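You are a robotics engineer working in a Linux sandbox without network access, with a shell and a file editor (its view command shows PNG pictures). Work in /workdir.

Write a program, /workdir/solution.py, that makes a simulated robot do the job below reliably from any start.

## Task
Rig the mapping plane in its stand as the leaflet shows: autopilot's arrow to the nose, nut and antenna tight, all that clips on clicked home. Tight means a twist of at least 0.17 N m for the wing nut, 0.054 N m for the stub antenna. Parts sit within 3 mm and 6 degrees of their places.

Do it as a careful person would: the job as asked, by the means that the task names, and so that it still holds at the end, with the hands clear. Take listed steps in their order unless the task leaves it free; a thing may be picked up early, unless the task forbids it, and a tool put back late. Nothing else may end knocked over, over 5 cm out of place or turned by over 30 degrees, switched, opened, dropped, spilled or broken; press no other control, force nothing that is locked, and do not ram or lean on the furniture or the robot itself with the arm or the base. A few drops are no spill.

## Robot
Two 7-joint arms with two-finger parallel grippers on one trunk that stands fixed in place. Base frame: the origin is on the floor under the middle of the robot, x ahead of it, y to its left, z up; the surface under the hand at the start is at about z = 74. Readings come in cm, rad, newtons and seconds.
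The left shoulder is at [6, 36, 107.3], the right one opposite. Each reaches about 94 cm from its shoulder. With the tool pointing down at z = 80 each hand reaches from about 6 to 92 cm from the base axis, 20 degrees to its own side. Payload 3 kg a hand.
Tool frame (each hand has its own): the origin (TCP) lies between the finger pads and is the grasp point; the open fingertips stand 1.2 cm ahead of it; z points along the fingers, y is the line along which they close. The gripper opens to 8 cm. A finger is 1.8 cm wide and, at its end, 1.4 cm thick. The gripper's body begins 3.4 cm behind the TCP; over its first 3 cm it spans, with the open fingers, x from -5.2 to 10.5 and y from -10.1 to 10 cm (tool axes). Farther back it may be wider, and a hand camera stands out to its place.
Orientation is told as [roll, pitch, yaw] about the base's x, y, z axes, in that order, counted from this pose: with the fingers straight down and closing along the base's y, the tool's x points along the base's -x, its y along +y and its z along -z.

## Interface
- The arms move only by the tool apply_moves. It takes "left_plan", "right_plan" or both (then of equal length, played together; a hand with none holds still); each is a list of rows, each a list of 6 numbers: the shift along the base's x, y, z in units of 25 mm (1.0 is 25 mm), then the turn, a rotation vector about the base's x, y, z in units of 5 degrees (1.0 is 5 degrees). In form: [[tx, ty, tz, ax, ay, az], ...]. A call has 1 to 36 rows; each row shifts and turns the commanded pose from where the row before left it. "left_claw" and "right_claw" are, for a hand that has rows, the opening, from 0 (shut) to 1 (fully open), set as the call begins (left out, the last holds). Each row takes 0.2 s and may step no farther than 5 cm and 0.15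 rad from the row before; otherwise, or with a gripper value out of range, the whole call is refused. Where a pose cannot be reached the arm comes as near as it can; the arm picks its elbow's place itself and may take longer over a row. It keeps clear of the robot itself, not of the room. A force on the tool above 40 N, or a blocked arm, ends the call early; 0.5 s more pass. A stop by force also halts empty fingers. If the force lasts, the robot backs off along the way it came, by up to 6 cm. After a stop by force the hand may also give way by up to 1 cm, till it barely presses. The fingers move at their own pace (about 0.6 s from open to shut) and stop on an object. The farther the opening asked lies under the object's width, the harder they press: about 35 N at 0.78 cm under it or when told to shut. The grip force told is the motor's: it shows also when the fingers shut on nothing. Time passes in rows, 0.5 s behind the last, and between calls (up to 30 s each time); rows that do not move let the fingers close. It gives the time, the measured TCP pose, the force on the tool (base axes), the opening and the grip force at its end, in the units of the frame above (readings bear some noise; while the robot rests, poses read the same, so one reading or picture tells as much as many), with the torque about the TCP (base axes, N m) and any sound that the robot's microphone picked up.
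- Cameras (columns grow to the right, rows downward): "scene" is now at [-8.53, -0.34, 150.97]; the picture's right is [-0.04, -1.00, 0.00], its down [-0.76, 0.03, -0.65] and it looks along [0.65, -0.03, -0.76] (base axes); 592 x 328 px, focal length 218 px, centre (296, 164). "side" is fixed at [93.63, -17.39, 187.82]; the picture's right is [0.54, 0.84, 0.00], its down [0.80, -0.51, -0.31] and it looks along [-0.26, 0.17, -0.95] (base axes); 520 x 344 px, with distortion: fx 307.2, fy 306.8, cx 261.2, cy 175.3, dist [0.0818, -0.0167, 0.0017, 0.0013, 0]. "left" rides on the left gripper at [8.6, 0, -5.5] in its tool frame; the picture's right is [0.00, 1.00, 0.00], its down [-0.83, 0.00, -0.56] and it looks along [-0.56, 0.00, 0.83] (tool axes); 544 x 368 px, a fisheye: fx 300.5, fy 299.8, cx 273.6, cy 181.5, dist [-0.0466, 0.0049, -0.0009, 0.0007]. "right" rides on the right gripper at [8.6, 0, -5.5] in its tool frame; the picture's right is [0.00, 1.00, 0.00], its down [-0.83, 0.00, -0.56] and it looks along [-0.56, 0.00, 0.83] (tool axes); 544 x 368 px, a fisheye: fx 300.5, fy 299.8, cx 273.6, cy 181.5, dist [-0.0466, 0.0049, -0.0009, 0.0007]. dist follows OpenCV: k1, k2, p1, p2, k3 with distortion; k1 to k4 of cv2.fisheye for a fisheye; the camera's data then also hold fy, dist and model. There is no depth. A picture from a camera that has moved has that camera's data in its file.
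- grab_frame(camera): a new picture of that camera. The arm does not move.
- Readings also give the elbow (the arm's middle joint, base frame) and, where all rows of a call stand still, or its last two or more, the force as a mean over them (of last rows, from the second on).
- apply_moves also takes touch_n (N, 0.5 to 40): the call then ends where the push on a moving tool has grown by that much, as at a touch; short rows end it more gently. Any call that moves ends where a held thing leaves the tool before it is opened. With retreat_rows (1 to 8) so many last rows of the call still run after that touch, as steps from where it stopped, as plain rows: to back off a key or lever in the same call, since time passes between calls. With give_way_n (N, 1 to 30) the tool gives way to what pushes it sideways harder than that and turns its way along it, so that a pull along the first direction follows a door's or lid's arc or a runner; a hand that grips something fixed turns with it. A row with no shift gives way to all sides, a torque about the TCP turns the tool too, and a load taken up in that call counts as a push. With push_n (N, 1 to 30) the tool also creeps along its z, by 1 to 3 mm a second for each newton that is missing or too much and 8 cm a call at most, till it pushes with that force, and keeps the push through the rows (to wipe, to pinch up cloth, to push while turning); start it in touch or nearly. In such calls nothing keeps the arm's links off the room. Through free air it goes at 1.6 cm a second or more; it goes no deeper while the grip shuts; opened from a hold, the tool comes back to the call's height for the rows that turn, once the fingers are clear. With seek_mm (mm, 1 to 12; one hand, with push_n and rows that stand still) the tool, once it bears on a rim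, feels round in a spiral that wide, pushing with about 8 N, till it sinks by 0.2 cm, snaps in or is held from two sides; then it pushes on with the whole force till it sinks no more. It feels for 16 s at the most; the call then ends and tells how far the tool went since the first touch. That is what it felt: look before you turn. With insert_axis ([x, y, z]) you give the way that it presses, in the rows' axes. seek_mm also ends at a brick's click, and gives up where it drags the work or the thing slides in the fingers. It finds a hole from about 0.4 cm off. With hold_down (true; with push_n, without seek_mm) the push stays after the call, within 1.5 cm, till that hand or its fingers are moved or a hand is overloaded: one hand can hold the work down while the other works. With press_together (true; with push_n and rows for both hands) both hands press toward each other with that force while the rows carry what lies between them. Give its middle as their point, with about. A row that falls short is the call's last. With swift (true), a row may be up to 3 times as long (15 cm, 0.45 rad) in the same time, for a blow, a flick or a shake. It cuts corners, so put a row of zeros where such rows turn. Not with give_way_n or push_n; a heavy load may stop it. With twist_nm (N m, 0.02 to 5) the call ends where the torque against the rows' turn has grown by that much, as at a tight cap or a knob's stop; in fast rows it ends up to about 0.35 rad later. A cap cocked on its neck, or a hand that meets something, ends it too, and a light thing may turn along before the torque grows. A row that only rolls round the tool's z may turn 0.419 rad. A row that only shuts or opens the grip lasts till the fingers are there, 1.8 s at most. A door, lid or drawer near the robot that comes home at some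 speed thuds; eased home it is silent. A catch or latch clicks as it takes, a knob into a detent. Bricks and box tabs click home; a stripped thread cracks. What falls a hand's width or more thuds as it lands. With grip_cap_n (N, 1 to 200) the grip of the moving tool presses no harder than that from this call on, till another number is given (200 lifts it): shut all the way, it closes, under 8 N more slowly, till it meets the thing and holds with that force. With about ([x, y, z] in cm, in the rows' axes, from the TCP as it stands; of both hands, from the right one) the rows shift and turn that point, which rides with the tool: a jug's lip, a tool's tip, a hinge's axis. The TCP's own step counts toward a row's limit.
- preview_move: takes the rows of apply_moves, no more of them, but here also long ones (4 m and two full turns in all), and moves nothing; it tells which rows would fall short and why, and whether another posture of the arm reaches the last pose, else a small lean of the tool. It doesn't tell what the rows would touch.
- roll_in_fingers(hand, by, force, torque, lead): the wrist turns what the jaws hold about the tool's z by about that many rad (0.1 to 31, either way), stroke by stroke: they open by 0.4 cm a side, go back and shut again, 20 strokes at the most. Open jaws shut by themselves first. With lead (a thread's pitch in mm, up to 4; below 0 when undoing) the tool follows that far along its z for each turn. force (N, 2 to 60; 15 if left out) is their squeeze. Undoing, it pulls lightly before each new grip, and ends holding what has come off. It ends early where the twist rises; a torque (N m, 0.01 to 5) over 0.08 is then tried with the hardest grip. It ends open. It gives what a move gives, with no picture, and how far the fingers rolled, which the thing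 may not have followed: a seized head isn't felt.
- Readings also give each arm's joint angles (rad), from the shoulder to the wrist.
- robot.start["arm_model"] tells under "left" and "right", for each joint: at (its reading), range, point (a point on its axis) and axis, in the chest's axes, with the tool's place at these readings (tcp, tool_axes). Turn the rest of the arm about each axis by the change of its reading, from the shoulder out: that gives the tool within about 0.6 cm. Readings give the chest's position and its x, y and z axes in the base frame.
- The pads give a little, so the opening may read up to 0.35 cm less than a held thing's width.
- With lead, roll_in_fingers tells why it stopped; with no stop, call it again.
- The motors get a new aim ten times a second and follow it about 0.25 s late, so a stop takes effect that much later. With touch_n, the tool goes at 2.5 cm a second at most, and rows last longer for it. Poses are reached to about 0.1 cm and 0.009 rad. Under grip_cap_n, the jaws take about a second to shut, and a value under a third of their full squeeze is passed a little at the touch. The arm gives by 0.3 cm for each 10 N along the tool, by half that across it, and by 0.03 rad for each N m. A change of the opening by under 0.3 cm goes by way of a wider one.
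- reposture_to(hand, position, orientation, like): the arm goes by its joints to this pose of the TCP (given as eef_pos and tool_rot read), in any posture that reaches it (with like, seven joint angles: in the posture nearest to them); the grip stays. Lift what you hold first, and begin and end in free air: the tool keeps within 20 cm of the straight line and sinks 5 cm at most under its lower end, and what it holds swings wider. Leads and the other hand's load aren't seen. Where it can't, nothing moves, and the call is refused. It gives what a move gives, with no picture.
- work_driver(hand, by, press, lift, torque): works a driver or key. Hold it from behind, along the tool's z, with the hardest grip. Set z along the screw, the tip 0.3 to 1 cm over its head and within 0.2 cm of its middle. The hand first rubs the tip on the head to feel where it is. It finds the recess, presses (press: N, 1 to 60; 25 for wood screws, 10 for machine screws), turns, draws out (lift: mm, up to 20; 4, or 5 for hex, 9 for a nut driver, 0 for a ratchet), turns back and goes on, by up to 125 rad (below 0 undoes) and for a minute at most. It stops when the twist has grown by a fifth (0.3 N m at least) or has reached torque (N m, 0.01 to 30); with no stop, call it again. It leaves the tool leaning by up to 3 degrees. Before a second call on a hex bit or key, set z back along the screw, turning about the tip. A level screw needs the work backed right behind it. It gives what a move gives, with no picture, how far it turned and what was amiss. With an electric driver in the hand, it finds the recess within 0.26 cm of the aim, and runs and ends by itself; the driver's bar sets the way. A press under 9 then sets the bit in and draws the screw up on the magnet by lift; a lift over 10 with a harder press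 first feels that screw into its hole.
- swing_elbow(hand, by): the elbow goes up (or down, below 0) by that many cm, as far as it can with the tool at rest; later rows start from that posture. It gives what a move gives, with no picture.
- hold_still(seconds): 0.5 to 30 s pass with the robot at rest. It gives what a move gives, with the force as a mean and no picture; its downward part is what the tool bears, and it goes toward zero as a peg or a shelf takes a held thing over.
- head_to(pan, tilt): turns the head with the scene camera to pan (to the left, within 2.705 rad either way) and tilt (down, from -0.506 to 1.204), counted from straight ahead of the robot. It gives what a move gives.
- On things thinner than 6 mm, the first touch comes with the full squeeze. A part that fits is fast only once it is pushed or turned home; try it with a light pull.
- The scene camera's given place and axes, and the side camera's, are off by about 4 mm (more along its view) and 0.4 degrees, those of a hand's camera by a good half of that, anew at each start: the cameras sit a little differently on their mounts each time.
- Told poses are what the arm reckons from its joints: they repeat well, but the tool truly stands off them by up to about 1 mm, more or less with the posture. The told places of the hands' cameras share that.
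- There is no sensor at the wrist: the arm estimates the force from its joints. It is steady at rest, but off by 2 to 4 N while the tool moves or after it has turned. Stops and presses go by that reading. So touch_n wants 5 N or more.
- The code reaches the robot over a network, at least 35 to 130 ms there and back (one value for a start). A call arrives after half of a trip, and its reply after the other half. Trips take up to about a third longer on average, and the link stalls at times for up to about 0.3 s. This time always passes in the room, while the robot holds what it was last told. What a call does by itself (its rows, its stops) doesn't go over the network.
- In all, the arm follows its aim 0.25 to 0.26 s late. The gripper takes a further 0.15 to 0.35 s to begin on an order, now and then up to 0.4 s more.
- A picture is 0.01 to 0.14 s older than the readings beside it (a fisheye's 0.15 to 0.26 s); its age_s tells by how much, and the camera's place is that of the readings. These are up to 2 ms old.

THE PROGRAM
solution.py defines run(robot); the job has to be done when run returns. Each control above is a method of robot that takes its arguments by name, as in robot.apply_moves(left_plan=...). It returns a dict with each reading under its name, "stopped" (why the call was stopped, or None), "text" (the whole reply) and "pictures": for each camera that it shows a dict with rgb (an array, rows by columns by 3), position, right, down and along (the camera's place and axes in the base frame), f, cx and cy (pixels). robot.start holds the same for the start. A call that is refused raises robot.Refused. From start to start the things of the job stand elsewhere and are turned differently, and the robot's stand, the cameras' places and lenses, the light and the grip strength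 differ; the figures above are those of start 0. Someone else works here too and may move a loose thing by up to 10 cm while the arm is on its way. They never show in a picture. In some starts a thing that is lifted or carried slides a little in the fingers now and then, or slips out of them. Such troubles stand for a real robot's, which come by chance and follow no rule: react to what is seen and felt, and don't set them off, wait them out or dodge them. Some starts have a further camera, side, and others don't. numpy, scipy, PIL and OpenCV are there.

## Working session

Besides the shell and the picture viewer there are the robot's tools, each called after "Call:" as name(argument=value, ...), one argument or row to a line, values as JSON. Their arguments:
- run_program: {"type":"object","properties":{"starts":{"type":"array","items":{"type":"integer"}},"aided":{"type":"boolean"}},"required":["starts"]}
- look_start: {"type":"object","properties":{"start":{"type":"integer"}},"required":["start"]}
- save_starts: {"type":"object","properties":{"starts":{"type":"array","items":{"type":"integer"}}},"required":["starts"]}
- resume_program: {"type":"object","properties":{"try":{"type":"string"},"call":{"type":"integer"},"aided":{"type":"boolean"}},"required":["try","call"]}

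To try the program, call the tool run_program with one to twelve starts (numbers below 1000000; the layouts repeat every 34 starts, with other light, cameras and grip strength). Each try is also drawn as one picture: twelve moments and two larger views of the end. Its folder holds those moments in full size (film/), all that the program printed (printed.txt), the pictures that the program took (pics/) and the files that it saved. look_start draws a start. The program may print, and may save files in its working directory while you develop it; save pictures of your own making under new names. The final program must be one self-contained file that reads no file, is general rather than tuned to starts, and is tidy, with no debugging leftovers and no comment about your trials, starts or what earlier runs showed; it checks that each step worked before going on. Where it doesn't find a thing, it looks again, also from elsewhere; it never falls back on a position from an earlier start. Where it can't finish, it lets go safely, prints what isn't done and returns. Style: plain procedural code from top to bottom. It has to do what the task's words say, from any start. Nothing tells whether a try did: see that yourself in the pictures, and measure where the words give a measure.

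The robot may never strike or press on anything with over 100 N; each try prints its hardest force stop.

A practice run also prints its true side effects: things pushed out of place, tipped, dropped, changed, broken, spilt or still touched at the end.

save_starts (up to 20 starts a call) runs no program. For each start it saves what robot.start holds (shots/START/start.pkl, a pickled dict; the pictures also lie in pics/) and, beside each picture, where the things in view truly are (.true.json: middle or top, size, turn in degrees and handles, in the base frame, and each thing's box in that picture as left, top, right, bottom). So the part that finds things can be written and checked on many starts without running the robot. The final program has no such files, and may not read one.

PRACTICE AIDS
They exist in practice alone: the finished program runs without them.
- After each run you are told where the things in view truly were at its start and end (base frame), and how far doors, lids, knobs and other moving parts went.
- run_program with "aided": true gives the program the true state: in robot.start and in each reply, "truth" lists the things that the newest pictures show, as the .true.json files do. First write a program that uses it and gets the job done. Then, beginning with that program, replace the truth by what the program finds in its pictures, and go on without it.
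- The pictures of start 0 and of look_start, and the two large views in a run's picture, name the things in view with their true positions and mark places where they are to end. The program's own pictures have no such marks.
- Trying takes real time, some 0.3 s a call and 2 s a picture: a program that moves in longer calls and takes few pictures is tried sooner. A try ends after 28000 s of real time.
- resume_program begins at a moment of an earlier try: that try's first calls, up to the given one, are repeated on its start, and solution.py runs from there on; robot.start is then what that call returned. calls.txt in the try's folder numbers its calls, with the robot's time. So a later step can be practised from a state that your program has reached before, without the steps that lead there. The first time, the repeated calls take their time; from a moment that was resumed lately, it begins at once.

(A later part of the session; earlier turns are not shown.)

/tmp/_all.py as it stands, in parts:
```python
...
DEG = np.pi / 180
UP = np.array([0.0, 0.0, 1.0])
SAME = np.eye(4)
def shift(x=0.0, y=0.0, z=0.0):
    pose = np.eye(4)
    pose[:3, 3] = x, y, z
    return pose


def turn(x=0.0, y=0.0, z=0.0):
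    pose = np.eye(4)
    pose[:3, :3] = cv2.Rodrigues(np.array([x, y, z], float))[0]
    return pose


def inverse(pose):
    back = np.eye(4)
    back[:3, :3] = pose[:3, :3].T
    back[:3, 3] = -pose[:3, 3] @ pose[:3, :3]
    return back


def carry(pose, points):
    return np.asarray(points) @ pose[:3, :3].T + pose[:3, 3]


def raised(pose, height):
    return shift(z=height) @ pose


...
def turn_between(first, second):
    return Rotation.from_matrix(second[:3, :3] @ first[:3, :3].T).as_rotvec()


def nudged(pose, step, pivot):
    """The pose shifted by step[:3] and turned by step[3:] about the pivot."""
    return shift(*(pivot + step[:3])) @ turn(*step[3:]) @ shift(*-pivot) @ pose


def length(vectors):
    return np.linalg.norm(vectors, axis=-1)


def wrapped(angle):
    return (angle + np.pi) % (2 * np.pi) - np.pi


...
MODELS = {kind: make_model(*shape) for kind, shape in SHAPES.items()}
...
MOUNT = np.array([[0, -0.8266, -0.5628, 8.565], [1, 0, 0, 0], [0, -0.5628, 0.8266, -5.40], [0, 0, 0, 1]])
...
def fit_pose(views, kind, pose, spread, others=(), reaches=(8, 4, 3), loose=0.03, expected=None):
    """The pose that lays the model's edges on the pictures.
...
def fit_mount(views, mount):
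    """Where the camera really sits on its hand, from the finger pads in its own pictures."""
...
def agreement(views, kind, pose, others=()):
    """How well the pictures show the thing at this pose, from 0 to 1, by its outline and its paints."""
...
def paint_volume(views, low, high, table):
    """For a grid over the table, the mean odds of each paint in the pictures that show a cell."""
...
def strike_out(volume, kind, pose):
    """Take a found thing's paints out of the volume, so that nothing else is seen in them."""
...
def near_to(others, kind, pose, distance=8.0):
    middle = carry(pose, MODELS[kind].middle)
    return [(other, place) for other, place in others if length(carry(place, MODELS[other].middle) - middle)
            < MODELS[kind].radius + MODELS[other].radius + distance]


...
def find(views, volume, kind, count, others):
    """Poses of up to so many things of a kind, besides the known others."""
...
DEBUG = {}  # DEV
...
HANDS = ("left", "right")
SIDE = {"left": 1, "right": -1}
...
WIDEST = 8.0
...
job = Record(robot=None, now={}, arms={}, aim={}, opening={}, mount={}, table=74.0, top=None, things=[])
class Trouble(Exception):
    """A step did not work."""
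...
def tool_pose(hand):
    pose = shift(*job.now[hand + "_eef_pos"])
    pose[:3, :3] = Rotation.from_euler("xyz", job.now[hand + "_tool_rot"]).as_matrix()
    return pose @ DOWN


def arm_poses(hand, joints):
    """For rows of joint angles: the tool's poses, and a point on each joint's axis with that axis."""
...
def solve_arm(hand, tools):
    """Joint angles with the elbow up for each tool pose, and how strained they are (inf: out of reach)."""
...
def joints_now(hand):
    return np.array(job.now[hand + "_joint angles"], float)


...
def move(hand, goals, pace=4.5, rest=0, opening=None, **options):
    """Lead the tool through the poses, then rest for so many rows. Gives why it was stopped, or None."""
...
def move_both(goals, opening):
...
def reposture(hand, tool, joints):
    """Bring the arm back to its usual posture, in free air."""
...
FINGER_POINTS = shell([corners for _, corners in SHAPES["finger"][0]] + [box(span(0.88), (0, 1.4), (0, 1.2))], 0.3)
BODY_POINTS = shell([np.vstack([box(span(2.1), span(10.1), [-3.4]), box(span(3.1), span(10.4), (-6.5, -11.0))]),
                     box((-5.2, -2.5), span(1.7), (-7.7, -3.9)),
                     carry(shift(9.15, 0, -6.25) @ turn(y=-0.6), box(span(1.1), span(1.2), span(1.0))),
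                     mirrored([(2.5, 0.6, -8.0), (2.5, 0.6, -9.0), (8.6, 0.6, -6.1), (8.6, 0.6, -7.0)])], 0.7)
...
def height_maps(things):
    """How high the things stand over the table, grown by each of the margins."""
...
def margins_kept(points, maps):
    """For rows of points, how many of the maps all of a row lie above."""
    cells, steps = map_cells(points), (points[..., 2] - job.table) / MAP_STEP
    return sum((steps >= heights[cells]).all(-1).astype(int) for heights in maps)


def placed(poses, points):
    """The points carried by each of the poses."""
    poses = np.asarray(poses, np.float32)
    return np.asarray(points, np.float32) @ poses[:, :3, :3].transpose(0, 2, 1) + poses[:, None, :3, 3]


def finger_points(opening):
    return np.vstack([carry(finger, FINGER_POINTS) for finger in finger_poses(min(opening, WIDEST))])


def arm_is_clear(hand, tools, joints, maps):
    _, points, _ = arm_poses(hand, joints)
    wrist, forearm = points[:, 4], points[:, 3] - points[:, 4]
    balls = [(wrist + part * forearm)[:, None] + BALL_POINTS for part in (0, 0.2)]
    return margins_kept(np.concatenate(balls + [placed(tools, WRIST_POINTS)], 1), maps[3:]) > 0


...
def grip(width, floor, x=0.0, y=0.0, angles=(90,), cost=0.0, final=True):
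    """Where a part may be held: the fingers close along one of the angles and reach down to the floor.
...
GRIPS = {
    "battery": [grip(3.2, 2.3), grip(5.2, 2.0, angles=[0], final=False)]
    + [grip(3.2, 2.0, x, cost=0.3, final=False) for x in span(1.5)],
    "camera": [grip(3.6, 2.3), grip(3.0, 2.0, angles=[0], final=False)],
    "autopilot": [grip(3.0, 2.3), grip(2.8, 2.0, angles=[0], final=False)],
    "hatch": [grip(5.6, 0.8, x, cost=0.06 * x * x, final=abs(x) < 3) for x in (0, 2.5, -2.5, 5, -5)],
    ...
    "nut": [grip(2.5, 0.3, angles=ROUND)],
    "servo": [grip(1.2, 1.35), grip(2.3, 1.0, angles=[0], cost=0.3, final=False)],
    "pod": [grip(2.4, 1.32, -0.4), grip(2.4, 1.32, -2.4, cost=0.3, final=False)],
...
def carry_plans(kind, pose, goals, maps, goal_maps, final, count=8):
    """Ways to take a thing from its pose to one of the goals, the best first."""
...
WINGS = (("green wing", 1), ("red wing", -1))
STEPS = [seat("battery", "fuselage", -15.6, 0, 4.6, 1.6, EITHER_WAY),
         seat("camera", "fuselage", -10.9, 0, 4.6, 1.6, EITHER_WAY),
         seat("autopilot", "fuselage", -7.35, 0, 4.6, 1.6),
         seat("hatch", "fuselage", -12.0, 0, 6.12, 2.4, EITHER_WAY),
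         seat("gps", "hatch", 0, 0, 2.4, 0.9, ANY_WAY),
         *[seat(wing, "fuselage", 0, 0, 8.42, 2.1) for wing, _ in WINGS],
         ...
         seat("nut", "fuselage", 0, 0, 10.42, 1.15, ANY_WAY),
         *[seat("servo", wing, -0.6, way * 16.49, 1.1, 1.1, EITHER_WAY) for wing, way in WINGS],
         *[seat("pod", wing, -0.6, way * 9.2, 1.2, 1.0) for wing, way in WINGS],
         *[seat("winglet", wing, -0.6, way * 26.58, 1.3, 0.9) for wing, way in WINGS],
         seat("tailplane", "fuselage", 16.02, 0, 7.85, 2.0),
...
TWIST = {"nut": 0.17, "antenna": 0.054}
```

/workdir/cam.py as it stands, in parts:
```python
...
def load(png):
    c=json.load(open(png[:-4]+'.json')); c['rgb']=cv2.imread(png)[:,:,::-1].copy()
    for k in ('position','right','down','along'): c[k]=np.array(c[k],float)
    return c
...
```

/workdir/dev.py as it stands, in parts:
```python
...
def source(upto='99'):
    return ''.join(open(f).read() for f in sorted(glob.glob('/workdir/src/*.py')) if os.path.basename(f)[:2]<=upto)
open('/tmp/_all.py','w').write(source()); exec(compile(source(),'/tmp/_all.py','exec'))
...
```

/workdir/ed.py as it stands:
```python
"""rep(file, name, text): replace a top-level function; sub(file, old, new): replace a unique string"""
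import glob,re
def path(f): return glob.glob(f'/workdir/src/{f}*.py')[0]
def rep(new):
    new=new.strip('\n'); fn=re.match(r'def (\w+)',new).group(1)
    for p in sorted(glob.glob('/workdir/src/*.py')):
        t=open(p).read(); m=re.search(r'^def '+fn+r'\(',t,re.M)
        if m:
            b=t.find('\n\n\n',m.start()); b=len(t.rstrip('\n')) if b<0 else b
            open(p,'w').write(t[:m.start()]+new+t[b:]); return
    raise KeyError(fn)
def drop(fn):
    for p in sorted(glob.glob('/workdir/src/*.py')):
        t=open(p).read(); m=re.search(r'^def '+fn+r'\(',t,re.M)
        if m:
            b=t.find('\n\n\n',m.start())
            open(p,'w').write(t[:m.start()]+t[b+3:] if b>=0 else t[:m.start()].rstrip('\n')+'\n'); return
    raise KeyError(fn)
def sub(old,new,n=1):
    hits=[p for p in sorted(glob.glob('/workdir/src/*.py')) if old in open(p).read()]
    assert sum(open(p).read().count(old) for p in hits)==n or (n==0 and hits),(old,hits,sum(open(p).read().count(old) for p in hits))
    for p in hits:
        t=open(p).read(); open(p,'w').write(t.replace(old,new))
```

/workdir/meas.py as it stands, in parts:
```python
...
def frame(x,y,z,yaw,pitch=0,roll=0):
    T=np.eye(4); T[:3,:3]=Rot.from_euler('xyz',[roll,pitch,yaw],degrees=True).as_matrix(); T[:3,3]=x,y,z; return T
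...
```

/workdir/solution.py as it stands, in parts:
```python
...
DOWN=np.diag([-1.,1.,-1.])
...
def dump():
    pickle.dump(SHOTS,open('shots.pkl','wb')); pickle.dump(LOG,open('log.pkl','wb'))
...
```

View /workdir/v/a.png

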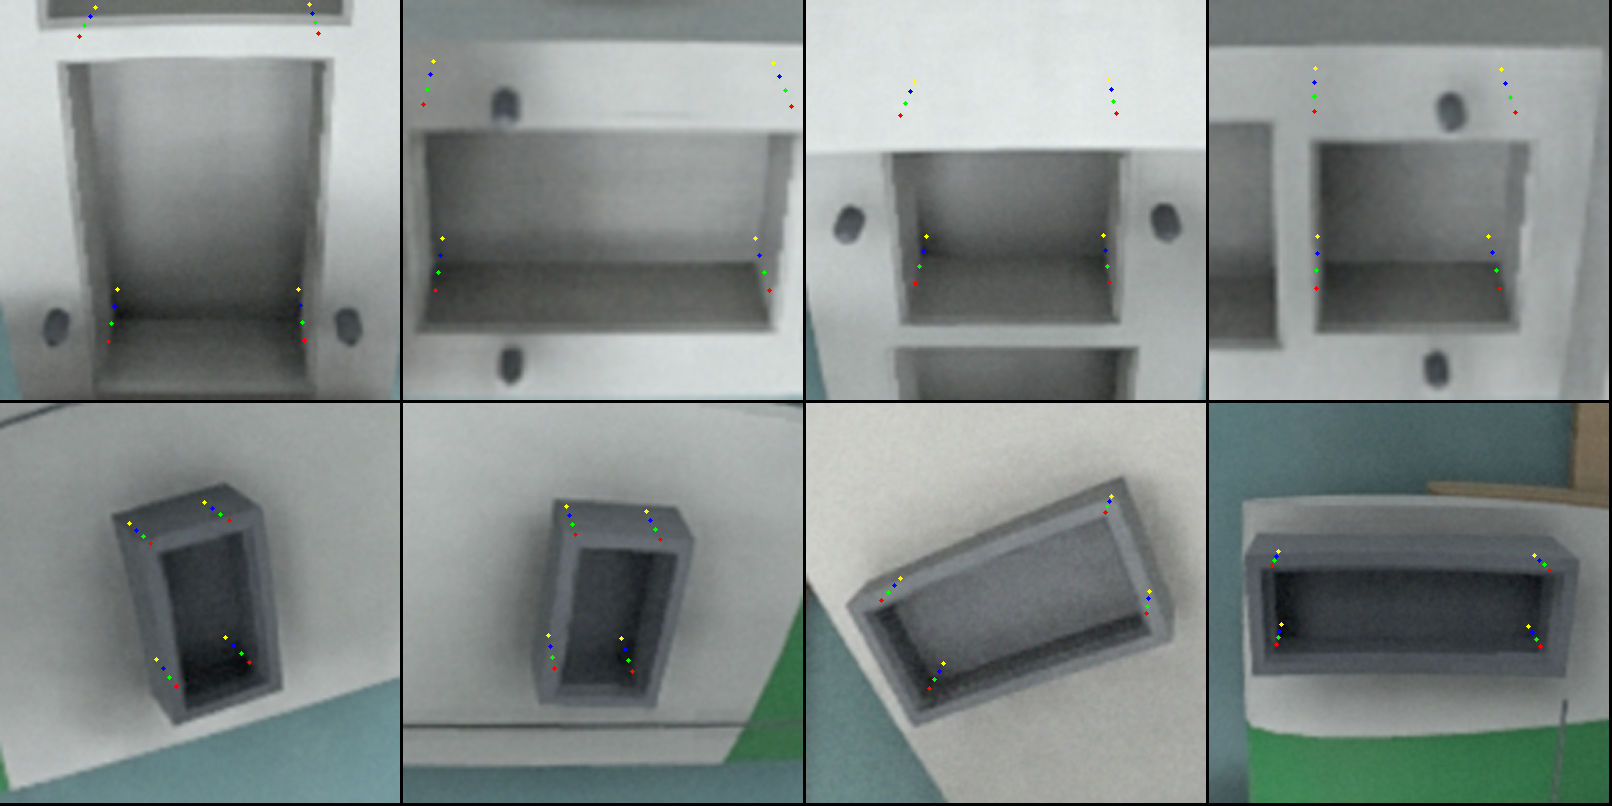

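```bash
cd /workdir && python - <<'E'
from ed import *
sub('4.6, 1.6','4.35, 1.8',3)
sub('16.49, 1.1, 1.1','16.49, 1.35, 0.8'); sub('9.2, 1.2, 1.0','9.2, 1.35, 0.8'); sub('26.58, 1.3, 0.9','26.58, 1.35, 0.8')
sub('grip(3.2, 2.3)','grip(3.2, 2.1)'); sub('grip(3.6, 2.3)','grip(3.6, 2.1)'); sub('grip(3.0, 2.3)','grip(3.0, 2.55)'); sub('grip(1.2, 1.35)','grip(1.2, 1.1)')
E
cat > src/70_job.py <<'E'


# ---------------------------------------------------------------- getting about

def poses_of(*left_out):
    return [(thing.kind, thing.pose) for thing in job.things
            if thing.pose is not None and not any(thing is other for other in left_out)]


def thing_called(kind):
    return next(thing for thing in job.things if thing.kind == kind)


def yaw_and_tilt(tool):
    yaw = np.arctan2(-tool[0, 1] - tool[1, 0], tool[1, 1] - tool[0, 0])
    return yaw, turn_between(turn(z=yaw) @ DOWN, tool)


def route(hand, goal, load):
    """Tool poses from above where the hand is to above the goal, clear of all things."""
    start, maps = job.aim[hand], height_maps(poses_of())
    (yaw, tilt), (end_yaw, end_tilt) = yaw_and_tilt(start), yaw_and_tilt(goal)
    change = solve_arm(hand, [goal])[0][0] - joints_now(hand)
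    swing = SIDE[hand] * (change[6] - change[0])
    swing += wrapped(end_yaw - yaw - swing)
    points = np.vstack([BODY_POINTS[::3], finger_points(0)[::5], finger_points(WIDEST)[::5], load])
    for farthest, height in itertools.product((100, 72, 62, 50), (14, 18, 23, 29)):
        corners = np.array([start[:3, 3], start[:3, 3], goal[:3, 3], goal[:3, 3]])
        corners[:, 2] = np.maximum(corners[:, 2], job.table + height)
        corners[1:3, 0] = np.minimum(corners[1:3, 0], farthest)
        marks = np.cumsum(np.r_[0, length(np.diff(corners, axis=0))] / 4.4
                          + [0, 1e-6, 1e-6, 1e-6])
        marks[2:] += max(np.hypot(swing, length(end_tilt - tilt)) / 0.14 - (marks[2] - marks[1]), 0)
        path = []
        for mark in np.linspace(0, marks[-1], 2 * int(marks[-1]) + 3):
            part = np.interp(mark, marks, [0, 0, 1, 1])
            path.append(shift(*(np.interp(mark, marks, axis) for axis in corners.T))
                        @ turn(*tilt + part * (end_tilt - tilt)) @ turn(z=yaw + part * swing) @ DOWN)
        joints, strain = solve_arm(hand, path)
        if (margins_kept(placed(path, points) - UP, maps[3:]).all() and arm_is_clear(hand, path, joints, maps).all()
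                and np.isfinite(strain[2:-2]).all()):
            break
    return path[::2]


def travel(hand, goal, opening=None, load=np.zeros((0, 3))):
    """Rise, cross over and come down to the goal; load is points of what the hand holds."""
    path = route(hand, goal, load)
    stopped = move(hand, [path[0], *path, path[-1], goal], opening=opening)
    if stopped:
        raise Trouble(stopped)
    joints = solve_arm(hand, [goal])[0][0]
    note("travel", hand, "joints off", joints_now(hand) - joints)  # DEV
    if np.abs(joints - joints_now(hand)).max() > 0.45 or length(tool_pose(hand)[:3, 3] - goal[:3, 3]) > 0.5:
        reposture(hand, goal, joints)


def parking(hand):
    return shift(42, SIDE[hand] * 62, job.table + 38) @ turn(z=SIDE[hand] * 60 * DEG) @ DOWN


def make_room_for(hand):
    other = HANDS[hand == "left"]
    if length(job.aim[other][:3, 3] - parking(other)[:3, 3]) > 1:
        travel(other, parking(other))


# ---------------------------------------------------------------- looking

KIT = (("leaflet", 1), ("green wing", 1), ("red wing", 1), ("rest", 2), ("hatch", 1), ("tailplane", 1), ("pod", 2),
       ("clamp", 1), ("battery", 1), ("camera", 1), ("autopilot", 1), ("fin", 1), ("winglet", 2), ("antenna", 1),
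       ("gps", 1), ("nut", 1), ("servo", 2))


def sweep(stations):
    """Pictures from both hands, side by side high over the table."""
    views = []
    for x, y, opening in stations:
        move_both({hand: shift(x, y + SIDE[hand] * 26, job.table + 32) @ turn(y=24 * DEG) @ DOWN for hand in HANDS},
                  opening)
        views += [take_view(hand) for hand in HANDS]
    return views


def survey():
    views = sweep([(53, 0, 8), (53, 21, 6), (77, 21, 4), (77, 0, 8), (77, -21, 7), (53, -21, 3)])
    for hand in HANDS:
        own = [view for view in views if view.hand == hand]
        told = np.mean([inverse(view.tool) @ view.told for view in own], 0)
        told[:3, :3] = Rotation.from_matrix(told[:3, :3]).as_matrix()
        job.mount[hand] = fit_mount(own, told)
        for view in own:
            view.pose = view.tool @ job.mount[hand]
    volume = paint_volume(views, (18, -80), (108, 80), job.table)
    for pose in find(views, volume, "fuselage", 1, []):
        job.things = [Record(kind=kind, pose=pose, seated=True) for kind in ("fuselage", "stand")]
        strike_out(volume, "stand", pose)
    for kind, count in KIT:
        poses = find(views, volume, kind, count, poses_of())
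        job.things += [Record(kind=kind, pose=pose, seated=False) for pose in poses + [None] * (count - len(poses))]
    note("survey", DEBUG)  # DEV


def refit(thing, views, reaches):
    """Fit a thing anew to close pictures; tells whether the last of them shows it."""
    others = near_to(poses_of(thing), thing.kind, thing.pose)
    spread = [0.3, 0.3, 0.3, 0.05, 0.05, 0.05] if thing.kind.endswith("wing") else [0.3, 0.3, 0.06, 0.004, 0.004, 0.05]
    pose = fit_pose(views, thing.kind, thing.pose, spread, others, reaches)
    score = agreement(views[-1:], thing.kind, pose, others)
    note("refit", thing.kind, pose[:3, 3] - thing.pose[:3, 3], turn_between(thing.pose, pose) / DEG, score)  # DEV
    if score > 0.3:
        thing.pose = pose
    return score > 0.3


def fit_in_hand(kind, views, held):
    own = [Record(**{**vars(view), "tool": SAME, "pose": job.mount[view.hand]}) for view in views]
    wide = fit_pose(own, kind, held, [0.4, 0.1, 0.4, 0.03, 0.15, 0.03], (), (14, 8, 4, 3), 0.005)
    pose = fit_pose(own, kind, wide, [0.03, 0.1, 0.1, 0.01, 0.02, 0.01], (), (4, 3), 0.03, held)
    m = MODELS[kind].middle  # DEV
    note("in hand", kind, "wide", carry(wide, m) - carry(held, m), turn_between(held, wide) / DEG, "tight",  # DEV
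         carry(pose, m) - carry(held, m), turn_between(held, pose) / DEG, agreement(own, kind, wide))  # DEV
    return pose


# ---------------------------------------------------------------- handling

def set_right(hand, goal, point=(0, 0, 0)):
    """Go to the goal, and take out what the tool then stands off it at this point of its frame."""
    move(hand, [goal], pace=1.0, rest=1)
    off = nudged(SAME, np.r_[carry(goal, point) - carry(tool_pose(hand), point), turn_between(tool_pose(hand), goal)],
                 carry(goal, point))
    note("off", carry(goal, point) - carry(tool_pose(hand), point), turn_between(tool_pose(hand), goal) / DEG)  # DEV
    return off


def pick_up(part, plan):
    hand, width = plan.hand, plan.hold.width
    maps = height_maps(poses_of(part))
    tool = part.pose @ plan.tool
    spare = max((2.0, 1.4, 0.9, 0.5), key=lambda extra: margins_kept(carry(tool, finger_points(width + extra)), maps[:2]))
    make_room_for(hand)
    travel(hand, raised(tool, 12), width + spare)
    views = [take_view(hand)]
    if not refit(part, views, (10, 5, 3)):
        raise Trouble("not there")
    over = max(2.5, MODELS[part.kind].corners[:, 2].max() - plan.hold.floor + 0.8)
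    off = set_right(hand, raised(part.pose @ plan.tool, over))
    views.append(take_view(hand))
    if not refit(part, views, (8, 4, 3)):
        raise Trouble("not there")
    tool = part.pose @ plan.tool
    stopped = move(hand, [tool], pace=0.5, touch_n=12)
    note("at grip", tool[:3, 3] - tool_pose(hand)[:3, 3], turn_between(tool_pose(hand), tool) / DEG)  # DEV
    move(hand, [], rest=2, opening=0)
    held = inverse(tool_pose(hand)) @ part.pose
    held = shift(y=-carry(held, plan.hold.point)[1]) @ held
    if abs(job.now[hand + "_gripper_width"] - width + 0.1) > 0.35:
        raise Trouble("not held")
    fit_in_hand(part.kind, [take_view(hand)], held)  # DEV
    part.pose = None
    move(hand, [raised(tool, 3)], pace=1.0)
    return held


def put_in(step, part, plan, held):
    hand, base = plan.hand, thing_called(step.base)
    place = inverse(base.pose) @ plan.goal
    model = MODELS[part.kind]
    travel(hand, raised(plan.goal @ inverse(held), step.depth + 7), load=carry(held, model.skin[model.skin_picks]))
    views = [take_view(hand)]
    refit(base, views, (10, 5, 3))
    set_right(hand, raised(base.pose @ place @ inverse(held), step.depth + 2.2))
    views.append(take_view(hand))
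    refit(base, views, (6, 4, 3))
    seen = fit_in_hand(part.kind, views, held)
    tool = base.pose @ place @ inverse(held)
    foot = carry(held, [0, 0, 0])
    off = set_right(hand, raised(tool, step.depth + 0.6), foot)
    move(hand, [off @ raised(tool, step.depth + 0.25)], pace=0.2)

    def report(what):
        note(what, "foot off", carry(tool_pose(hand), foot) - carry(tool, foot), "aim", job.aim[hand][:3, 3] - tool[:3, 3])
        return (carry(tool_pose(hand), foot) - carry(tool, foot))[2]
    report("above")
    move(hand, [off @ raised(tool, -0.6)], pace=0.12, touch_n=6)
    gap = report("touch")
    if part.kind in TWIST:
        for _ in range(3):
            reply = call("roll_in_fingers", hand=hand, by=20, force=20, torque=TWIST[part.kind] * 1.3, lead=1.0)
            report("rolled")
            if reply["stopped"]:
                break
        job.aim[hand] = tool_pose(hand)
    else:
        if gap > 0.45:
            move(hand, [], rest=4, push_n=12, seek_mm=4, insert_axis=[0, 0, -1])
            job.aim[hand] = tool_pose(hand)
            report("seek")
        for force in (12, 22):
            move(hand, [raised(job.aim[hand], -0.8)], pace=0.08, touch_n=8)
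            report("press")
    move(hand, [], rest=2, opening=plan.hold.width + 0.7)
    report("open")
    part.pose, part.seated = base.pose @ place, True
    move(hand, [raised(job.aim[hand], 6)], pace=1.5, rest=1)
    report("up")
    refit(part, [take_view(hand)], (8, 4, 3))
    part.pose = base.pose @ place


def rig(step):
    part = next(thing for thing in job.things if thing.kind == step.kind and not thing.seated and thing.pose is not None)
    for attempt in range(3):
        goals = [thing_called(step.base).pose @ step.place @ alike for alike in step.turns]
        maps = height_maps(poses_of(part))
        plans = carry_plans(part.kind, part.pose, goals, maps, maps, True)
        if not plans:
            raise Trouble("no plan")
        plan = plans[0]
        note("plan", plan.hand, plan.cost, yaw_and_tilt(part.pose @ plan.tool), yaw_and_tilt(plan.goal @ plan.tool))  # DEV
        try:
            held = pick_up(part, plan)
        except Trouble:
            travel(plan.hand, raised(part.pose @ plan.tool, 24), 8)
            views = [take_view(plan.hand)]
            volume = paint_volume(views, part.pose[:2, 3] - 30, part.pose[:2, 3] + 30, job.table)
            for kind, pose in poses_of(part):
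                strike_out(volume, kind, pose)
            for pose in find(views, volume, part.kind, 1, poses_of(part)):
                part.pose = pose
            continue
        return put_in(step, part, plan, held)


def begin(robot):
    job.robot, job.now = robot, dict(robot.start)
    chest = shift(*job.now["chest position"])
    chest[:3, :3] = np.transpose(job.now["chest axes"])
    for hand in HANDS:
        arm = {name: np.array(values, float) for name, values in job.now["arm_model"][hand].items()}
        tool = shift(*arm["tcp"])
        tool[:3, :3] = Rotation.from_matrix(arm["tool_axes"].T).as_matrix()
        job.arms[hand] = Record(chest=chest, tool=tool, at=arm["at"], ranges=arm["range"], points=arm["point"],
                                axes=arm["axis"] / length(arm["axis"])[:, None])
        job.aim[hand], job.opening[hand] = tool_pose(hand), WIDEST
    survey()


def run(robot):
    begin(robot)
    for step in STEPS:
        try:
            rig(step)
        except Trouble as trouble:
            print(step.kind, "is not done:", trouble)
E
cat > devtail.py <<'E'


# ---- development logging (never part of the final file)
import os as _os, pickle as _pickle, time as _time, glob as _glob, json as _json, traceback as _tb
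_LOG = open("log.txt", "a"); _N = Record(call=0, view=0, step=0, first=0)
def _fmt(x):
    if isinstance(x, np.ndarray): return "[" + " ".join("%.2f" % v for v in x.ravel()) + "]"
    if isinstance(x, (float, np.floating)): return "%.2f" % x
    if isinstance(x, (tuple, list)): return "(" + " ".join(map(_fmt, x)) + ")"
    return str(x)
def note(*a):
    _LOG.write(" ".join(map(_fmt, a)) + "\n"); _LOG.flush()
_call, _take_view, _rig, _begin, _run = call, take_view, rig, begin, run
_SKIP = ("clock", "left", "right", "chest", "head pan", "stops so far")
def call(control, **a):
    _N.call += 1
    try: r = _call(control, **a)
    except Exception as e:
        note("  !REFUSED", control, repr(e)); _N.call -= 1; raise
    h = a.get("hand") or ("left" if "left_plan" in a else "right")
    extra = [l for l in r["text"].split("\n") if not (l.startswith(_SKIP) and (l.split(":")[0] in r or "joints allow" in l or l.startswith("stops")))]
    opts = {k.split("_")[-1] if "claw" in k else k: round(v, 2) if isinstance(v, float) else v for k, v in a.items() if "plan" not in k and k not in ("hand", "position", "orientation", "like", "insert_axis")}
    note("  #%d %.0fs" % (_N.call, r["clock"]), h[0], len(a.get(h + "_plan", ())) or control, *("%s=%s" % kv for kv in opts.items()), np.array(r[h + "_eef_pos"]), "F", str(r[h + "_force"]).replace(",", ""), "w", r[h + "_gripper_width"], *(["|"] + extra if extra else []))
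    return r
def take_view(hand):
    v = _take_view(hand); _N.call += 1; _N.view += 1; v.number = _N.view; v.call = _N.call
    cv2.imwrite("v%03d.png" % v.number, v.image[:, :, ::-1])
    with open("views.pkl", "ab") as f: _pickle.dump({**vars(v), "image": None, "things": [(t.kind, t.pose) for t in job.things]}, f)
    note("  view", v.number)
    return v
def rig(step):
    k = [s is step for s in STEPS].index(True)
    if k < _N.first or k > _CONF.get("last", 99): return
    _pickle.dump(({n: v for n, v in vars(job).items() if n not in ("robot", "now")}, _N.call), open("state%02d.pkl" % k, "wb"))
    note("==== step", k, step.kind, "call", _N.call, "cpu %.0f" % _time.process_time(), "real %.0f" % (_time.time() - _N.t0))
    return _rig(step)
def begin(robot):
    _N.t0 = _time.time()
    if robot.start["clock"] > 1:
        state, _N.call = _pickle.load(open(_CONF["state"], "rb")); vars(job).update(state)
        job.robot, job.now = robot, dict(robot.start); _N.first = int(_CONF["state"][-6:-4])
        if "left_eef_pos" not in job.now: call("hold_still", seconds=0.5)
    else: _begin(robot)
def run(robot):
    if "clock" not in robot.start: robot.start["clock"] = 99
    try: _run(robot)
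    except Exception:
        note("CRASH", _tb.format_exc()); print(_tb.format_exc()[-700:])
    note("==== end", "cpu %.0f" % _time.process_time(), "real %.0f" % (_time.time() - _N.t0))
E
cat > build.py <<'E'
import glob,re,sys,os
"""build.py [final] [state=runs/.../stateNN.pkl] [last=N]"""
t=''.join(open(f).read() for f in sorted(glob.glob('/workdir/src/*.py')))
t=re.sub(r'(\d\.\d+)e0',r'\1',t); conf={}
for a in sys.argv[1:]:
    if a.startswith('state='):
        import pickle
        conf['state']=os.path.abspath(a[6:]); print('resume at call',pickle.load(open(a[6:],'rb'))[1])
    elif '=' in a: conf[a.split('=')[0]]=eval(a.split('=')[1])
if 'final' in sys.argv:
    t=''.join(l for l in t.splitlines(True) if not l.rstrip().endswith('# DEV')); t=re.sub(r'\n{4,}','\n\n\n',t).rstrip('\n')+'\n'
else: t+=open('/workdir/devtail.py').read()+'_CONF = %r\n'%conf
compile(t,'solution.py','exec'); open('/workdir/solution.py','w').write(t)
E
cat >> dev.py <<'E'
def note(*a): print(*a)
def rundir(name): return sorted(glob.glob(f'/workdir/runs/{name}*') if '_' not in name else glob.glob(f'/workdir/runs/{name}'))[0]
def runviews(name):
    d=rundir(name); out={}
    with open(d+'/views.pkl','rb') as f:
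        while True:
            try: v=Record(**pickle.load(f))
            except EOFError: break
            out[v.number]=v
    S=sorted(glob.glob(d+'/state*.pkl')); mount=pickle.load(open(S[0],'rb'))[0]['mount'] if S else {h:MOUNT for h in HANDS}
    job.mount=mount
    class L(dict):
        def __getitem__(s,k):
            v=dict.__getitem__(s,k)
            if v.image is None: v.image=np.ascontiguousarray(cv2.imread(d+'/v%03d.png'%k)[:,:,::-1]); v.pose=v.tool@mount[v.hand]
            return v
    return L(out)
def loadstate(name,k): vars(job).update(pickle.load(open(rundir(name)+'/state%02d.pkl'%k,'rb'))[0])
E
cat > /tmp/x.py <<'E'
import sys,time; sys.path.insert(0,'/workdir'); t=time.time()
from dev import *
import dev,resource
print('load',time.time()-t,resource.getrusage(0).ru_maxrss/1e3)
st=pickle.load(open('shots/0/start.pkl','rb')); dev.survey=lambda:0; begin(Record(start=st))
L=pickle.load(open('runs/005_start0/log.pkl','rb'))
for l in L[10:200:40]:
    job.now=l
    for h in HANDS:
        T=tool_pose(h); q=joints_now(h); P=arm_poses(h,q[None])[0][0]; j,s=solve_arm(h,[T]); print(P[:3,3]-T[:3,3],length(turn_between(P,T)).round(3),q.round(1),j[0].round(1),s)
for s in (1,2):
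    W=pickle.load(open(f'/tmp/W{s}.pkl','rb')); job.things=[Record(kind=k,pose=p,seated=False) for k,p in W]
    for step in STEPS:
        t=time.time(); part=next((x for x in job.things if x.kind==step.kind and not x.seated),None)
        if not part: continue
        goals=[thing_called(step.base).pose@step.place@a for a in step.turns]; maps=height_maps(poses_of(part)); t1=time.time()
        P=carry_plans(part.kind,part.pose,goals,maps,maps,True)
        print(step.kind,len(P),P and (P[0].hand[0],round(float(P[0].cost),1)),'%.2f %.2f'%(t1-t,time.time()-t1),end=' | '); part.pose=goals[0]; part.seated=True
    print()
print(resource.getrusage(0).ru_maxrss/1e3,len(BODY_POINTS),len(FINGER_POINTS))
E
python /tmp/x.py
```

```text
load 0.5741126537322998 103.42
[-0.018  0.127 -0.038] 0.003 [ 0.2 -0.1  0.2  2.3  0.   1.   0.4] [ 0.4 -0.1  0.   2.3  0.   1.   0.4] [0.]
[0.018 0.04  0.079] 0.002 [ 0.8  0.  -0.3  2.2  1.3  0.8 -2. ] [ 0.5  0.   0.   2.2  1.3  0.8 -2. ] [0.526]
[-0.005  0.028 -0.043] 0.001 [-0.7  1.   0.8  1.7 -1.   0.9 -0.4] [ 0.1  0.8 -0.   1.8 -0.   0.6 -0.9] [0.]
[ 0.055 -0.006  0.069] 0.003 [ 0.8  0.  -0.3  2.2  1.3  0.8 -2. ] [ 0.5  0.   0.   2.2  1.3  0.8 -2. ] [0.526]
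[0.104 0.066 0.011] 0.002 [-1.7 -0.   2.3  2.2  1.3  0.8 -2. ] [ 0.5  0.   0.   2.2  1.3  0.8 -2. ] [0.525]
[-0.016  0.016 -0.051] 0.0 [ 0.4  0.3  0.2  2.2 -0.1  0.7  0.7] [0.6 0.3 0.  2.2 0.  0.7 0.6] [0.]
[ 0.048  0.07  -0.03 ] 0.001 [-1.7 -0.   2.2  2.2  1.3  0.9 -2. ] [ 0.5  0.   0.   2.2  1.3  0.8 -2. ] [0.522]
[ 0.078 -0.008  0.03 ] 0.002 [-0.8 -0.3  1.3  2.6  0.4  0.7  1. ] [ 0.4 -0.1 -0.   2.6 -0.   0.6  1.3] [0.035]
battery 30 ('r', 1.5) 0.02 0.04 | camera 18 ('r', 1.2) 0.02 0.04 | autopilot 11 ('l', 1.4) 0.02 0.04 | hatch 10 ('l', 1.6) 0.02 0.07 | gps 340 ('r', 1.3) 0.02 0.14 | green wing 16 ('l', 0.3) 0.02 0.05 | red wing 16 ('r', 0.2) 0.02 0.05 | clamp 0 [] 0.02 0.02 | nut 0 [] 0.02 0.03 | servo 32 ('l', 1.7) 0.02 0.04 | servo 0 [] 0.02 0.02 | pod 0 [] 0.02 0.02 | pod 8 ('r', 1.1) 0.02 0.02 | winglet 6 ('r', 0.3) 0.02 0.05 | winglet 15 ('r', 1.1) 0.02 0.05 | tailplane 3 ('r', 3.4) 0.02 0.02 | fin 0 [] 0.02 0.03 | antenna 0 [] 0.02 0.03 | 
battery 25 ('r', 1.6) 0.02 0.04 | camera 6 ('r', 4.4) 0.02 0.03 | autopilot 11 ('r', 1.3) 0.02 0.03 | hatch 45 ('l', 1.6) 0.02 0.09 | gps 332 ('l', 0.7) 0.02 0.13 | green wing 16 ('l', 0.4) 0.02 0.05 | red wing 16 ('r', 0.8) 0.02 0.05 | clamp 0 [] 0.02 0.02 | servo 0 [] 0.02 0.02 | servo 2 ('l', 1.4) 0.02 0.02 | pod 6 ('r', 0.8) 0.02 0.02 | pod 11 ('r', 1.3) 0.02 0.03 | winglet 0 [] 0.02 0.04 | winglet 10 ('r', 0.6) 0.02 0.05 | tailplane 0 [] 0.02 0.02 | fin 0 [] 0.02 0.03 | antenna 0 [] 0.02 0.03 | 
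117.468 1437 508
```

```bash
cd /workdir && python build.py
```

```text
(no output)
```

Call:
run_program(
  starts=[0,3],
)

```text
start 0: the program ran to its end; ended at 617 s after 291 calls; force stops 0; side effects: none; picture: runs/007_start0/film.png
truly, at the start (base frame, cm): plane battery middle [50.7, 21.3, 75.7], turned -116.0 degrees; mapping camera middle [47.4, 30.6, 75.7], turned -39.0 degrees; autopilot middle [38.3, 31.4, 75.6], turned 179.0 degrees; red-banded wing middle [55.5, -41.6, 75.9], turned -162.0 degrees; wing servo middle [63.1, 43.6, 75.4], turned 111.0 degrees; green-banded wing middle [71.9, 51.0, 76.2], turned -1.0 degrees; wing servo middle [70.4, 32.7, 75.4], turned -147.0 degrees; wing clamp middle [81.4, 44.6, 74.4], turned -145.0 degrees; tailplane middle [87.2, -25.7, 74.4], turned 38.0 degrees; bay hatch middle [72.7, 22.3, 75.6], turned -95.0 degrees; gps puck middle [42.0, 36.6, 74.7], turned 3.0 degrees; wing nut middle [77.0, 30.2, 74.8], turned -60.0 degrees; tail fin middle [52.3, -2.6, 78.1], turned -97.0 degrees; stub antenna middle [52.4, 1.3, 77.0], turned 23.0 degrees; motor pod middle [40.0, -2.9, 75.7], turned 35.0 degrees; motor pod middle [45.7, -18.6, 75.7], turned -140.0 degrees
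truly, at the end (base frame, cm): plane battery middle [44.7, 10.1, 80.1], turned -90.0 degrees; mapping camera middle [49.5, 10.0, 80.1], turned -90.0 degrees; autopilot middle [53.1, 10.0, 80.0], turned -90.0 degrees; red-banded wing middle [60.6, -4.2, 83.7], turned -90.0 degrees; wing servo middle [59.9, 26.5, 85.3], turned 90.0 degrees; green-banded wing middle [60.4, 24.2, 83.7], turned -90.0 degrees; wing servo middle [70.4, 32.7, 75.4], turned -147.0 degrees; wing clamp middle [60.4, 10.0, 84.2], turned -90.0 degrees; tailplane middle [87.2, -25.7, 74.4], turned 38.0 degrees; bay hatch middle [72.7, 22.3, 75.6], turned -95.0 degrees; gps puck middle [72.7, 22.3, 77.1], turned 45.0 degrees; wing nut middle [60.4, 10.0, 85.3], turned -120.0 degrees; tail fin middle [52.3, -2.6, 78.1], turned -97.0 degrees; stub antenna middle [52.4, 1.3, 77.0], turned 23.0 degrees; motor pod middle [58.2, 0.8, 85.6], turned -90.0 degrees; motor pod middle [58.1, 19.2, 85.6], turned -91.0 degrees
hatch is not done: no plan
servo is not done: no plan
tailplane is not done: no plan
fin is not done: no plan
antenna is not done: no plan

start 3: the program ran to its end; ended at 506 s after 283 calls; force stops 0; side effects: none; picture: runs/007_start3/film.png
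truly, at the start (base frame, cm): plane battery middle [45.0, 17.6, 75.7], turned -84.0 degrees; mapping camera middle [65.7, 23.2, 75.7], turned 92.0 degrees; autopilot middle [45.5, 23.0, 75.6], turned -93.0 degrees; red-banded wing middle [53.7, -53.2, 75.9], turned -58.0 degrees; wing servo middle [50.3, 10.3, 75.4], turned 62.0 degrees; green-banded wing middle [40.5, 46.3, 75.9], turned -169.0 degrees; wing servo middle [36.8, 18.5, 75.4], turned 8.0 degrees; wing clamp middle [73.3, 26.2, 74.4], turned 164.0 degrees; tailplane middle [74.9, -21.9, 74.4], turned -90.0 degrees; bay hatch middle [68.2, 46.2, 75.6], turned -100.0 degrees; gps puck middle [40.3, 29.0, 74.7], turned -60.0 degrees; wing nut middle [63.9, 28.2, 74.7], turned -7.0 degrees; tail fin middle [83.9, -29.5, 78.1], turned -58.0 degrees; stub antenna middle [58.0, -30.9, 77.0], turned 119.0 degrees; motor pod middle [32.2, -13.3, 75.7], turned 160.0 degrees; motor pod middle [45.5, -28.1, 75.7], turned 18.0 degrees
truly, at the end (base frame, cm): plane battery middle [39.9, 0.0, 80.1], turned -90.0 degrees; mapping camera middle [44.7, 0.0, 80.1], turned 90.0 degrees; autopilot middle [48.2, 0.0, 80.0], turned -90.0 degrees; red-banded wing middle [55.5, -14.2, 83.7], turned -90.0 degrees; wing servo middle [50.3, 10.3, 75.4], turned 62.0 degrees; green-banded wing middle [55.7, 14.3, 83.7], turned -90.0 degrees; wing servo middle [55.1, 16.6, 85.3], turned -90.0 degrees; wing clamp middle [55.6, 0.0, 84.2], turned 90.0 degrees; tailplane middle [74.9, -21.9, 74.4], turned -90.0 degrees; bay hatch middle [43.6, 0.0, 81.9], turned -90.0 degrees; gps puck middle [43.6, 0.0, 83.5], turned -131.0 degrees; wing nut middle [63.9, 28.2, 74.7], turned -7.0 degrees; tail fin middle [71.8, 0.0, 86.9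], turned -90.0 degrees; stub antenna middle [58.0, -30.9, 77.0], turned 119.0 degrees; motor pod middle [32.2, -13.3, 75.7], turned 160.0 degrees; motor pod middle [45.5, -28.1, 75.7], turned 18.0 degrees
nut is not done: no plan
servo is not done: no plan
pod is not done: no plan
pod is not done: no plan
tailplane is not done: no plan
antenna is not done: no plan
```

```bash
cd /workdir; grep -v "^  view" runs/007_start0/log.txt | awk '/==== step 1 /{exit} {print}' | cut -c1-260; echo; grep -E "^====|^touch|^seek|^press|^rolled|sound|click" runs/007_start0/log.txt | sed 's/ foot off//; s/ aim.*//; s/stopped in row.*//' | cut -c1-330 | tr '\n' ' ' | sed 's/====/\n/g'
```

```text
  #1 2s l 5 claw=1.0 [52.95 26.00 106.05] F [-1.5 1.8 3.1] w 8.00
  #4 4s l 7 claw=0.75 [52.98 47.01 106.02] F [-0.3 2.6 1.1] w 6.00
  #7 6s l 8 claw=0.5 [68.95 47.02 106.03] F [0.0 1.6 0.0] w 4.00
  #10 8s l 7 claw=1.0 [69.01 25.97 106.03] F [-1.4 1.8 -0.8] w 8.00
  #13 10s l 7 claw=0.88 [68.84 6.86 105.98] F [-0.7 2.0 0.2] w 7.00
  #16 13s l 8 claw=0.38 [44.84 6.88 105.95] F [-0.2 2.8 0.3] w 3.00
survey {'fuselage': [0.69], 'leaflet': [0.84], 'green wing': [0.86], 'red wing': [0.88], 'rest': [0.78, 0.63], 'hatch': [0.84], 'tailplane': [0.7], 'pod': [0.7, 0.63], 'clamp': [0.9], 'battery': [0.87], 'camera': [0.5, 0.23, 0.15, 0.15, 0.14, 0.09], 'autopilot
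==== step 0 battery call 18 cpu 6 real 34
plan right 2.27 (-0.46 [-0.00 0.00 0.00]) (0.00 [0.00 0.00 0.00])
  #19 22s l 18 [33.76 63.92 111.98] F [0.3 -1.5 1.1] w 3.00
travel left joints off [0.36 -0.22 -0.45 0.13 -0.25 0.05 0.06]
  #20 24s l reposture_to [42.00 61.96 112.07] F [-0.9 -0.1 -0.4] w 3.00
  #21 29s r 20 claw=0.65 [41.69 21.31 89.22] F [-1.4 -0.2 1.2] w 5.21
travel right joints off [-0.21 -0.12 0.37 0.27 -0.28 -0.10 0.27]
  #22 30s r reposture_to [50.65 21.36 89.24] F [-1.4 -1.2 0.3] w 5.21
refit battery [0.06 0.23 0.03] [0.02 -0.01 -0.35] 0.94
  #24 33s r 11 [50.77 21.48 79.77] F [-1.4 -1.3 1.6] w 5.21
off [-0.04 0.05 0.02] [-0.01 0.00 0.06]
refit battery [-0.00 -0.07 0.03] [0.05 -0.03 0.05] 0.87
  #26 35s r 5 touch_n=12 [50.76 21.47 77.35] F [0.3 0.1 0.7] w 5.21
at grip [-0.03 -0.01 -0.04] [0.04 -0.02 0.12]
  #27 37s r 2 claw=0.0 [50.77 21.48 77.34] F [0.8 0.5 0.5] w 3.17
in hand battery wide [0.00 0.01 -0.09] [0.02 0.97 -0.12] tight [-0.00 0.00 -0.08] [0.06 0.97 -0.06] 0.88
  #29 38s r 4 [50.73 21.43 80.32] F [0.3 0.6 -0.5] w 3.17
  #30 40s r 9 [44.98 10.01 90.53] F [0.3 0.8 -0.5] w 3.17
travel right joints off [-0.09 0.00 0.09 -0.00 -0.05 0.00 0.03]
refit fuselage [-0.05 0.03 0.00] [0.00 0.09 -0.24] 0.20
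  #32 42s r 6 [44.99 10.04 85.69] F [1.4 0.9 -1.0] w 3.17
off [-0.04 -0.03 0.05] [0.07 -0.16 0.02]
refit fuselage [-0.05 0.01 0.02] [0.02 0.11 -0.28] 0.19
in hand battery wide [-0.05 0.00 -0.01] [-0.03 -0.58 -0.08] tight [-0.03 0.00 -0.01] [-0.00 -0.53 -0.07] 0.95
  #34 44s r 3 [44.99 10.02 84.07] F [0.6 1.4 -1.3] w 3.17
off [-0.03 -0.01 0.07] [0.07 -0.16 0.02]
  #35 45s r 2 [44.88 10.00 83.77] F [0.6 1.6 -1.4] w 3.17
above foot off [-0.05 -0.01 2.03] aim [-0.04 -0.01 2.12]
  #36 49s r 23 touch_n=6 [44.92 10.03 81.71] F [0.0 -1.6 1.6] w 3.17 | stopped in row 20 (right hand): the force on the tool changed by as much as was asked; the commanded pose now lies on the row's line, as far along as the tool got
touch foot off [-0.01 0.02 -0.03] aim [-0.04 -0.01 -0.03]
  #37 51s r 10 touch_n=8 [44.93 10.05 81.71] F [0.6 0.3 -0.4] w 3.17 | stopped in row 7 (right hand): the force on the tool changed by as much as was asked; the commanded pose now lies on the row's line, as far along as the tool got
press foot off [-0.00 0.04 -0.03] aim [-0.04 -0.01 -0.03]
  #38 53s r 10 touch_n=8 [44.94 10.05 81.71] F [-0.3 -0.2 0.2] w 3.17 | stopped in row 5 (right hand): the force on the tool changed by as much as was asked; the commanded pose now lies on the row's line, as far along as the tool got
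press foot off [0.01 0.04 -0.03] aim [-0.04 -0.01 -0.03]
  #39 54s r 2 claw=0.49 [44.94 10.05 81.71] F [-0.4 0.2 -0.6] w 3.85
open foot off [0.01 0.04 -0.03] aim [-0.04 -0.01 -0.03]
  #40 56s r 6 [44.90 10.01 87.70] F [0.6 0.4 -1.6] w 3.85
up foot off [-0.03 -0.00 5.96] aim [-0.04 -0.01 5.97]
refit battery [0.01 0.05 0.03] [-0.02 0.06 -0.20] 0.78


 step 0 battery call 18 cpu 6 real 34 touch [-0.01 0.02 -0.03] press [-0.00 0.04 -0.03] press [0.01 0.04 -0.03] 
 step 1 camera call 41 cpu 7 real 78 touch [0.01 0.03 -0.05] press [0.05 0.01 -0.05] press [0.03 -0.02 -0.05] 
 step 2 autopilot call 64 cpu 7 real 128 touch [0.04 -0.01 0.01] press [0.08 -0.01 0.01] press [0.04 -0.01 0.01] 
 step 3 hatch call 84 cpu 8 real 172 
 step 4 gps call 84 cpu 8 real 172 touch [0.02 0.02 -0.11] press [0.01 0.01 -0.11] press [-0.05 0.01 -0.12] 
 step 5 green wing call 104 cpu 8 real 223 touch [0.10 -0.04 0.17] press [0.06 -0.05 0.17] press [0.07 -0.05 0.16] 
 step 6 red wing call 124 cpu 9 real 269 touch [0.03 0.03 0.27] press [0.04 0.06 0.20] press [0.04 0.04 0.22] 
 step 7 clamp call 147 cpu 10 real 320 touch [0.01 -0.06 0.22] press [0.02 -0.06 0.22] press [0.00 -0.06 0.22] 
 step 8 nut call 168 cpu 10 real 383 touch [0.06 -0.04 0.62] rolled [-0.07 -0.08 0.47] rolled [-0.02 -0.20 0.33] rolled [-0.04 -0.09 0.24] 
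 step 9 servo call 190 cpu 11 real 808 touch [0.03 0.03 0.06] press [0.05 0.02 0.05] press [0.01 0.02 0.06] 
 step 10 servo call 211 cpu 11 real 857 
 step 11 pod call 211 cpu 12 real 857 touch [0.05 0.01 0.02] press [0.03 0.01 0.02] press [0.02 0.02 0.02] 
 step 12 pod call 231 cpu 12 real 907 touch [-0.01 0.02 -0.03] press [-0.01 0.01 -0.03] press [-0.01 0.01 -0.03] 
 step 13 winglet call 251 cpu 13 real 962 touch [-0.05 -0.05 0.14] press [-0.06 -0.05 0.14] press [-0.05 -0.05 0.13] 
 step 14 winglet call 271 cpu 13 real 1014 touch [0.00 -0.05 0.12] press [0.01 -0.05 0.12] press [0.01 -0.05 0.12] 
 step 15 tailplane call 291 cpu 14 real 1061 
 step 16 fin call 291 cpu 14 real 1061 
 step 17 antenna call 291 cpu 14 real 1061 
 end cpu 14 real 1061 
```

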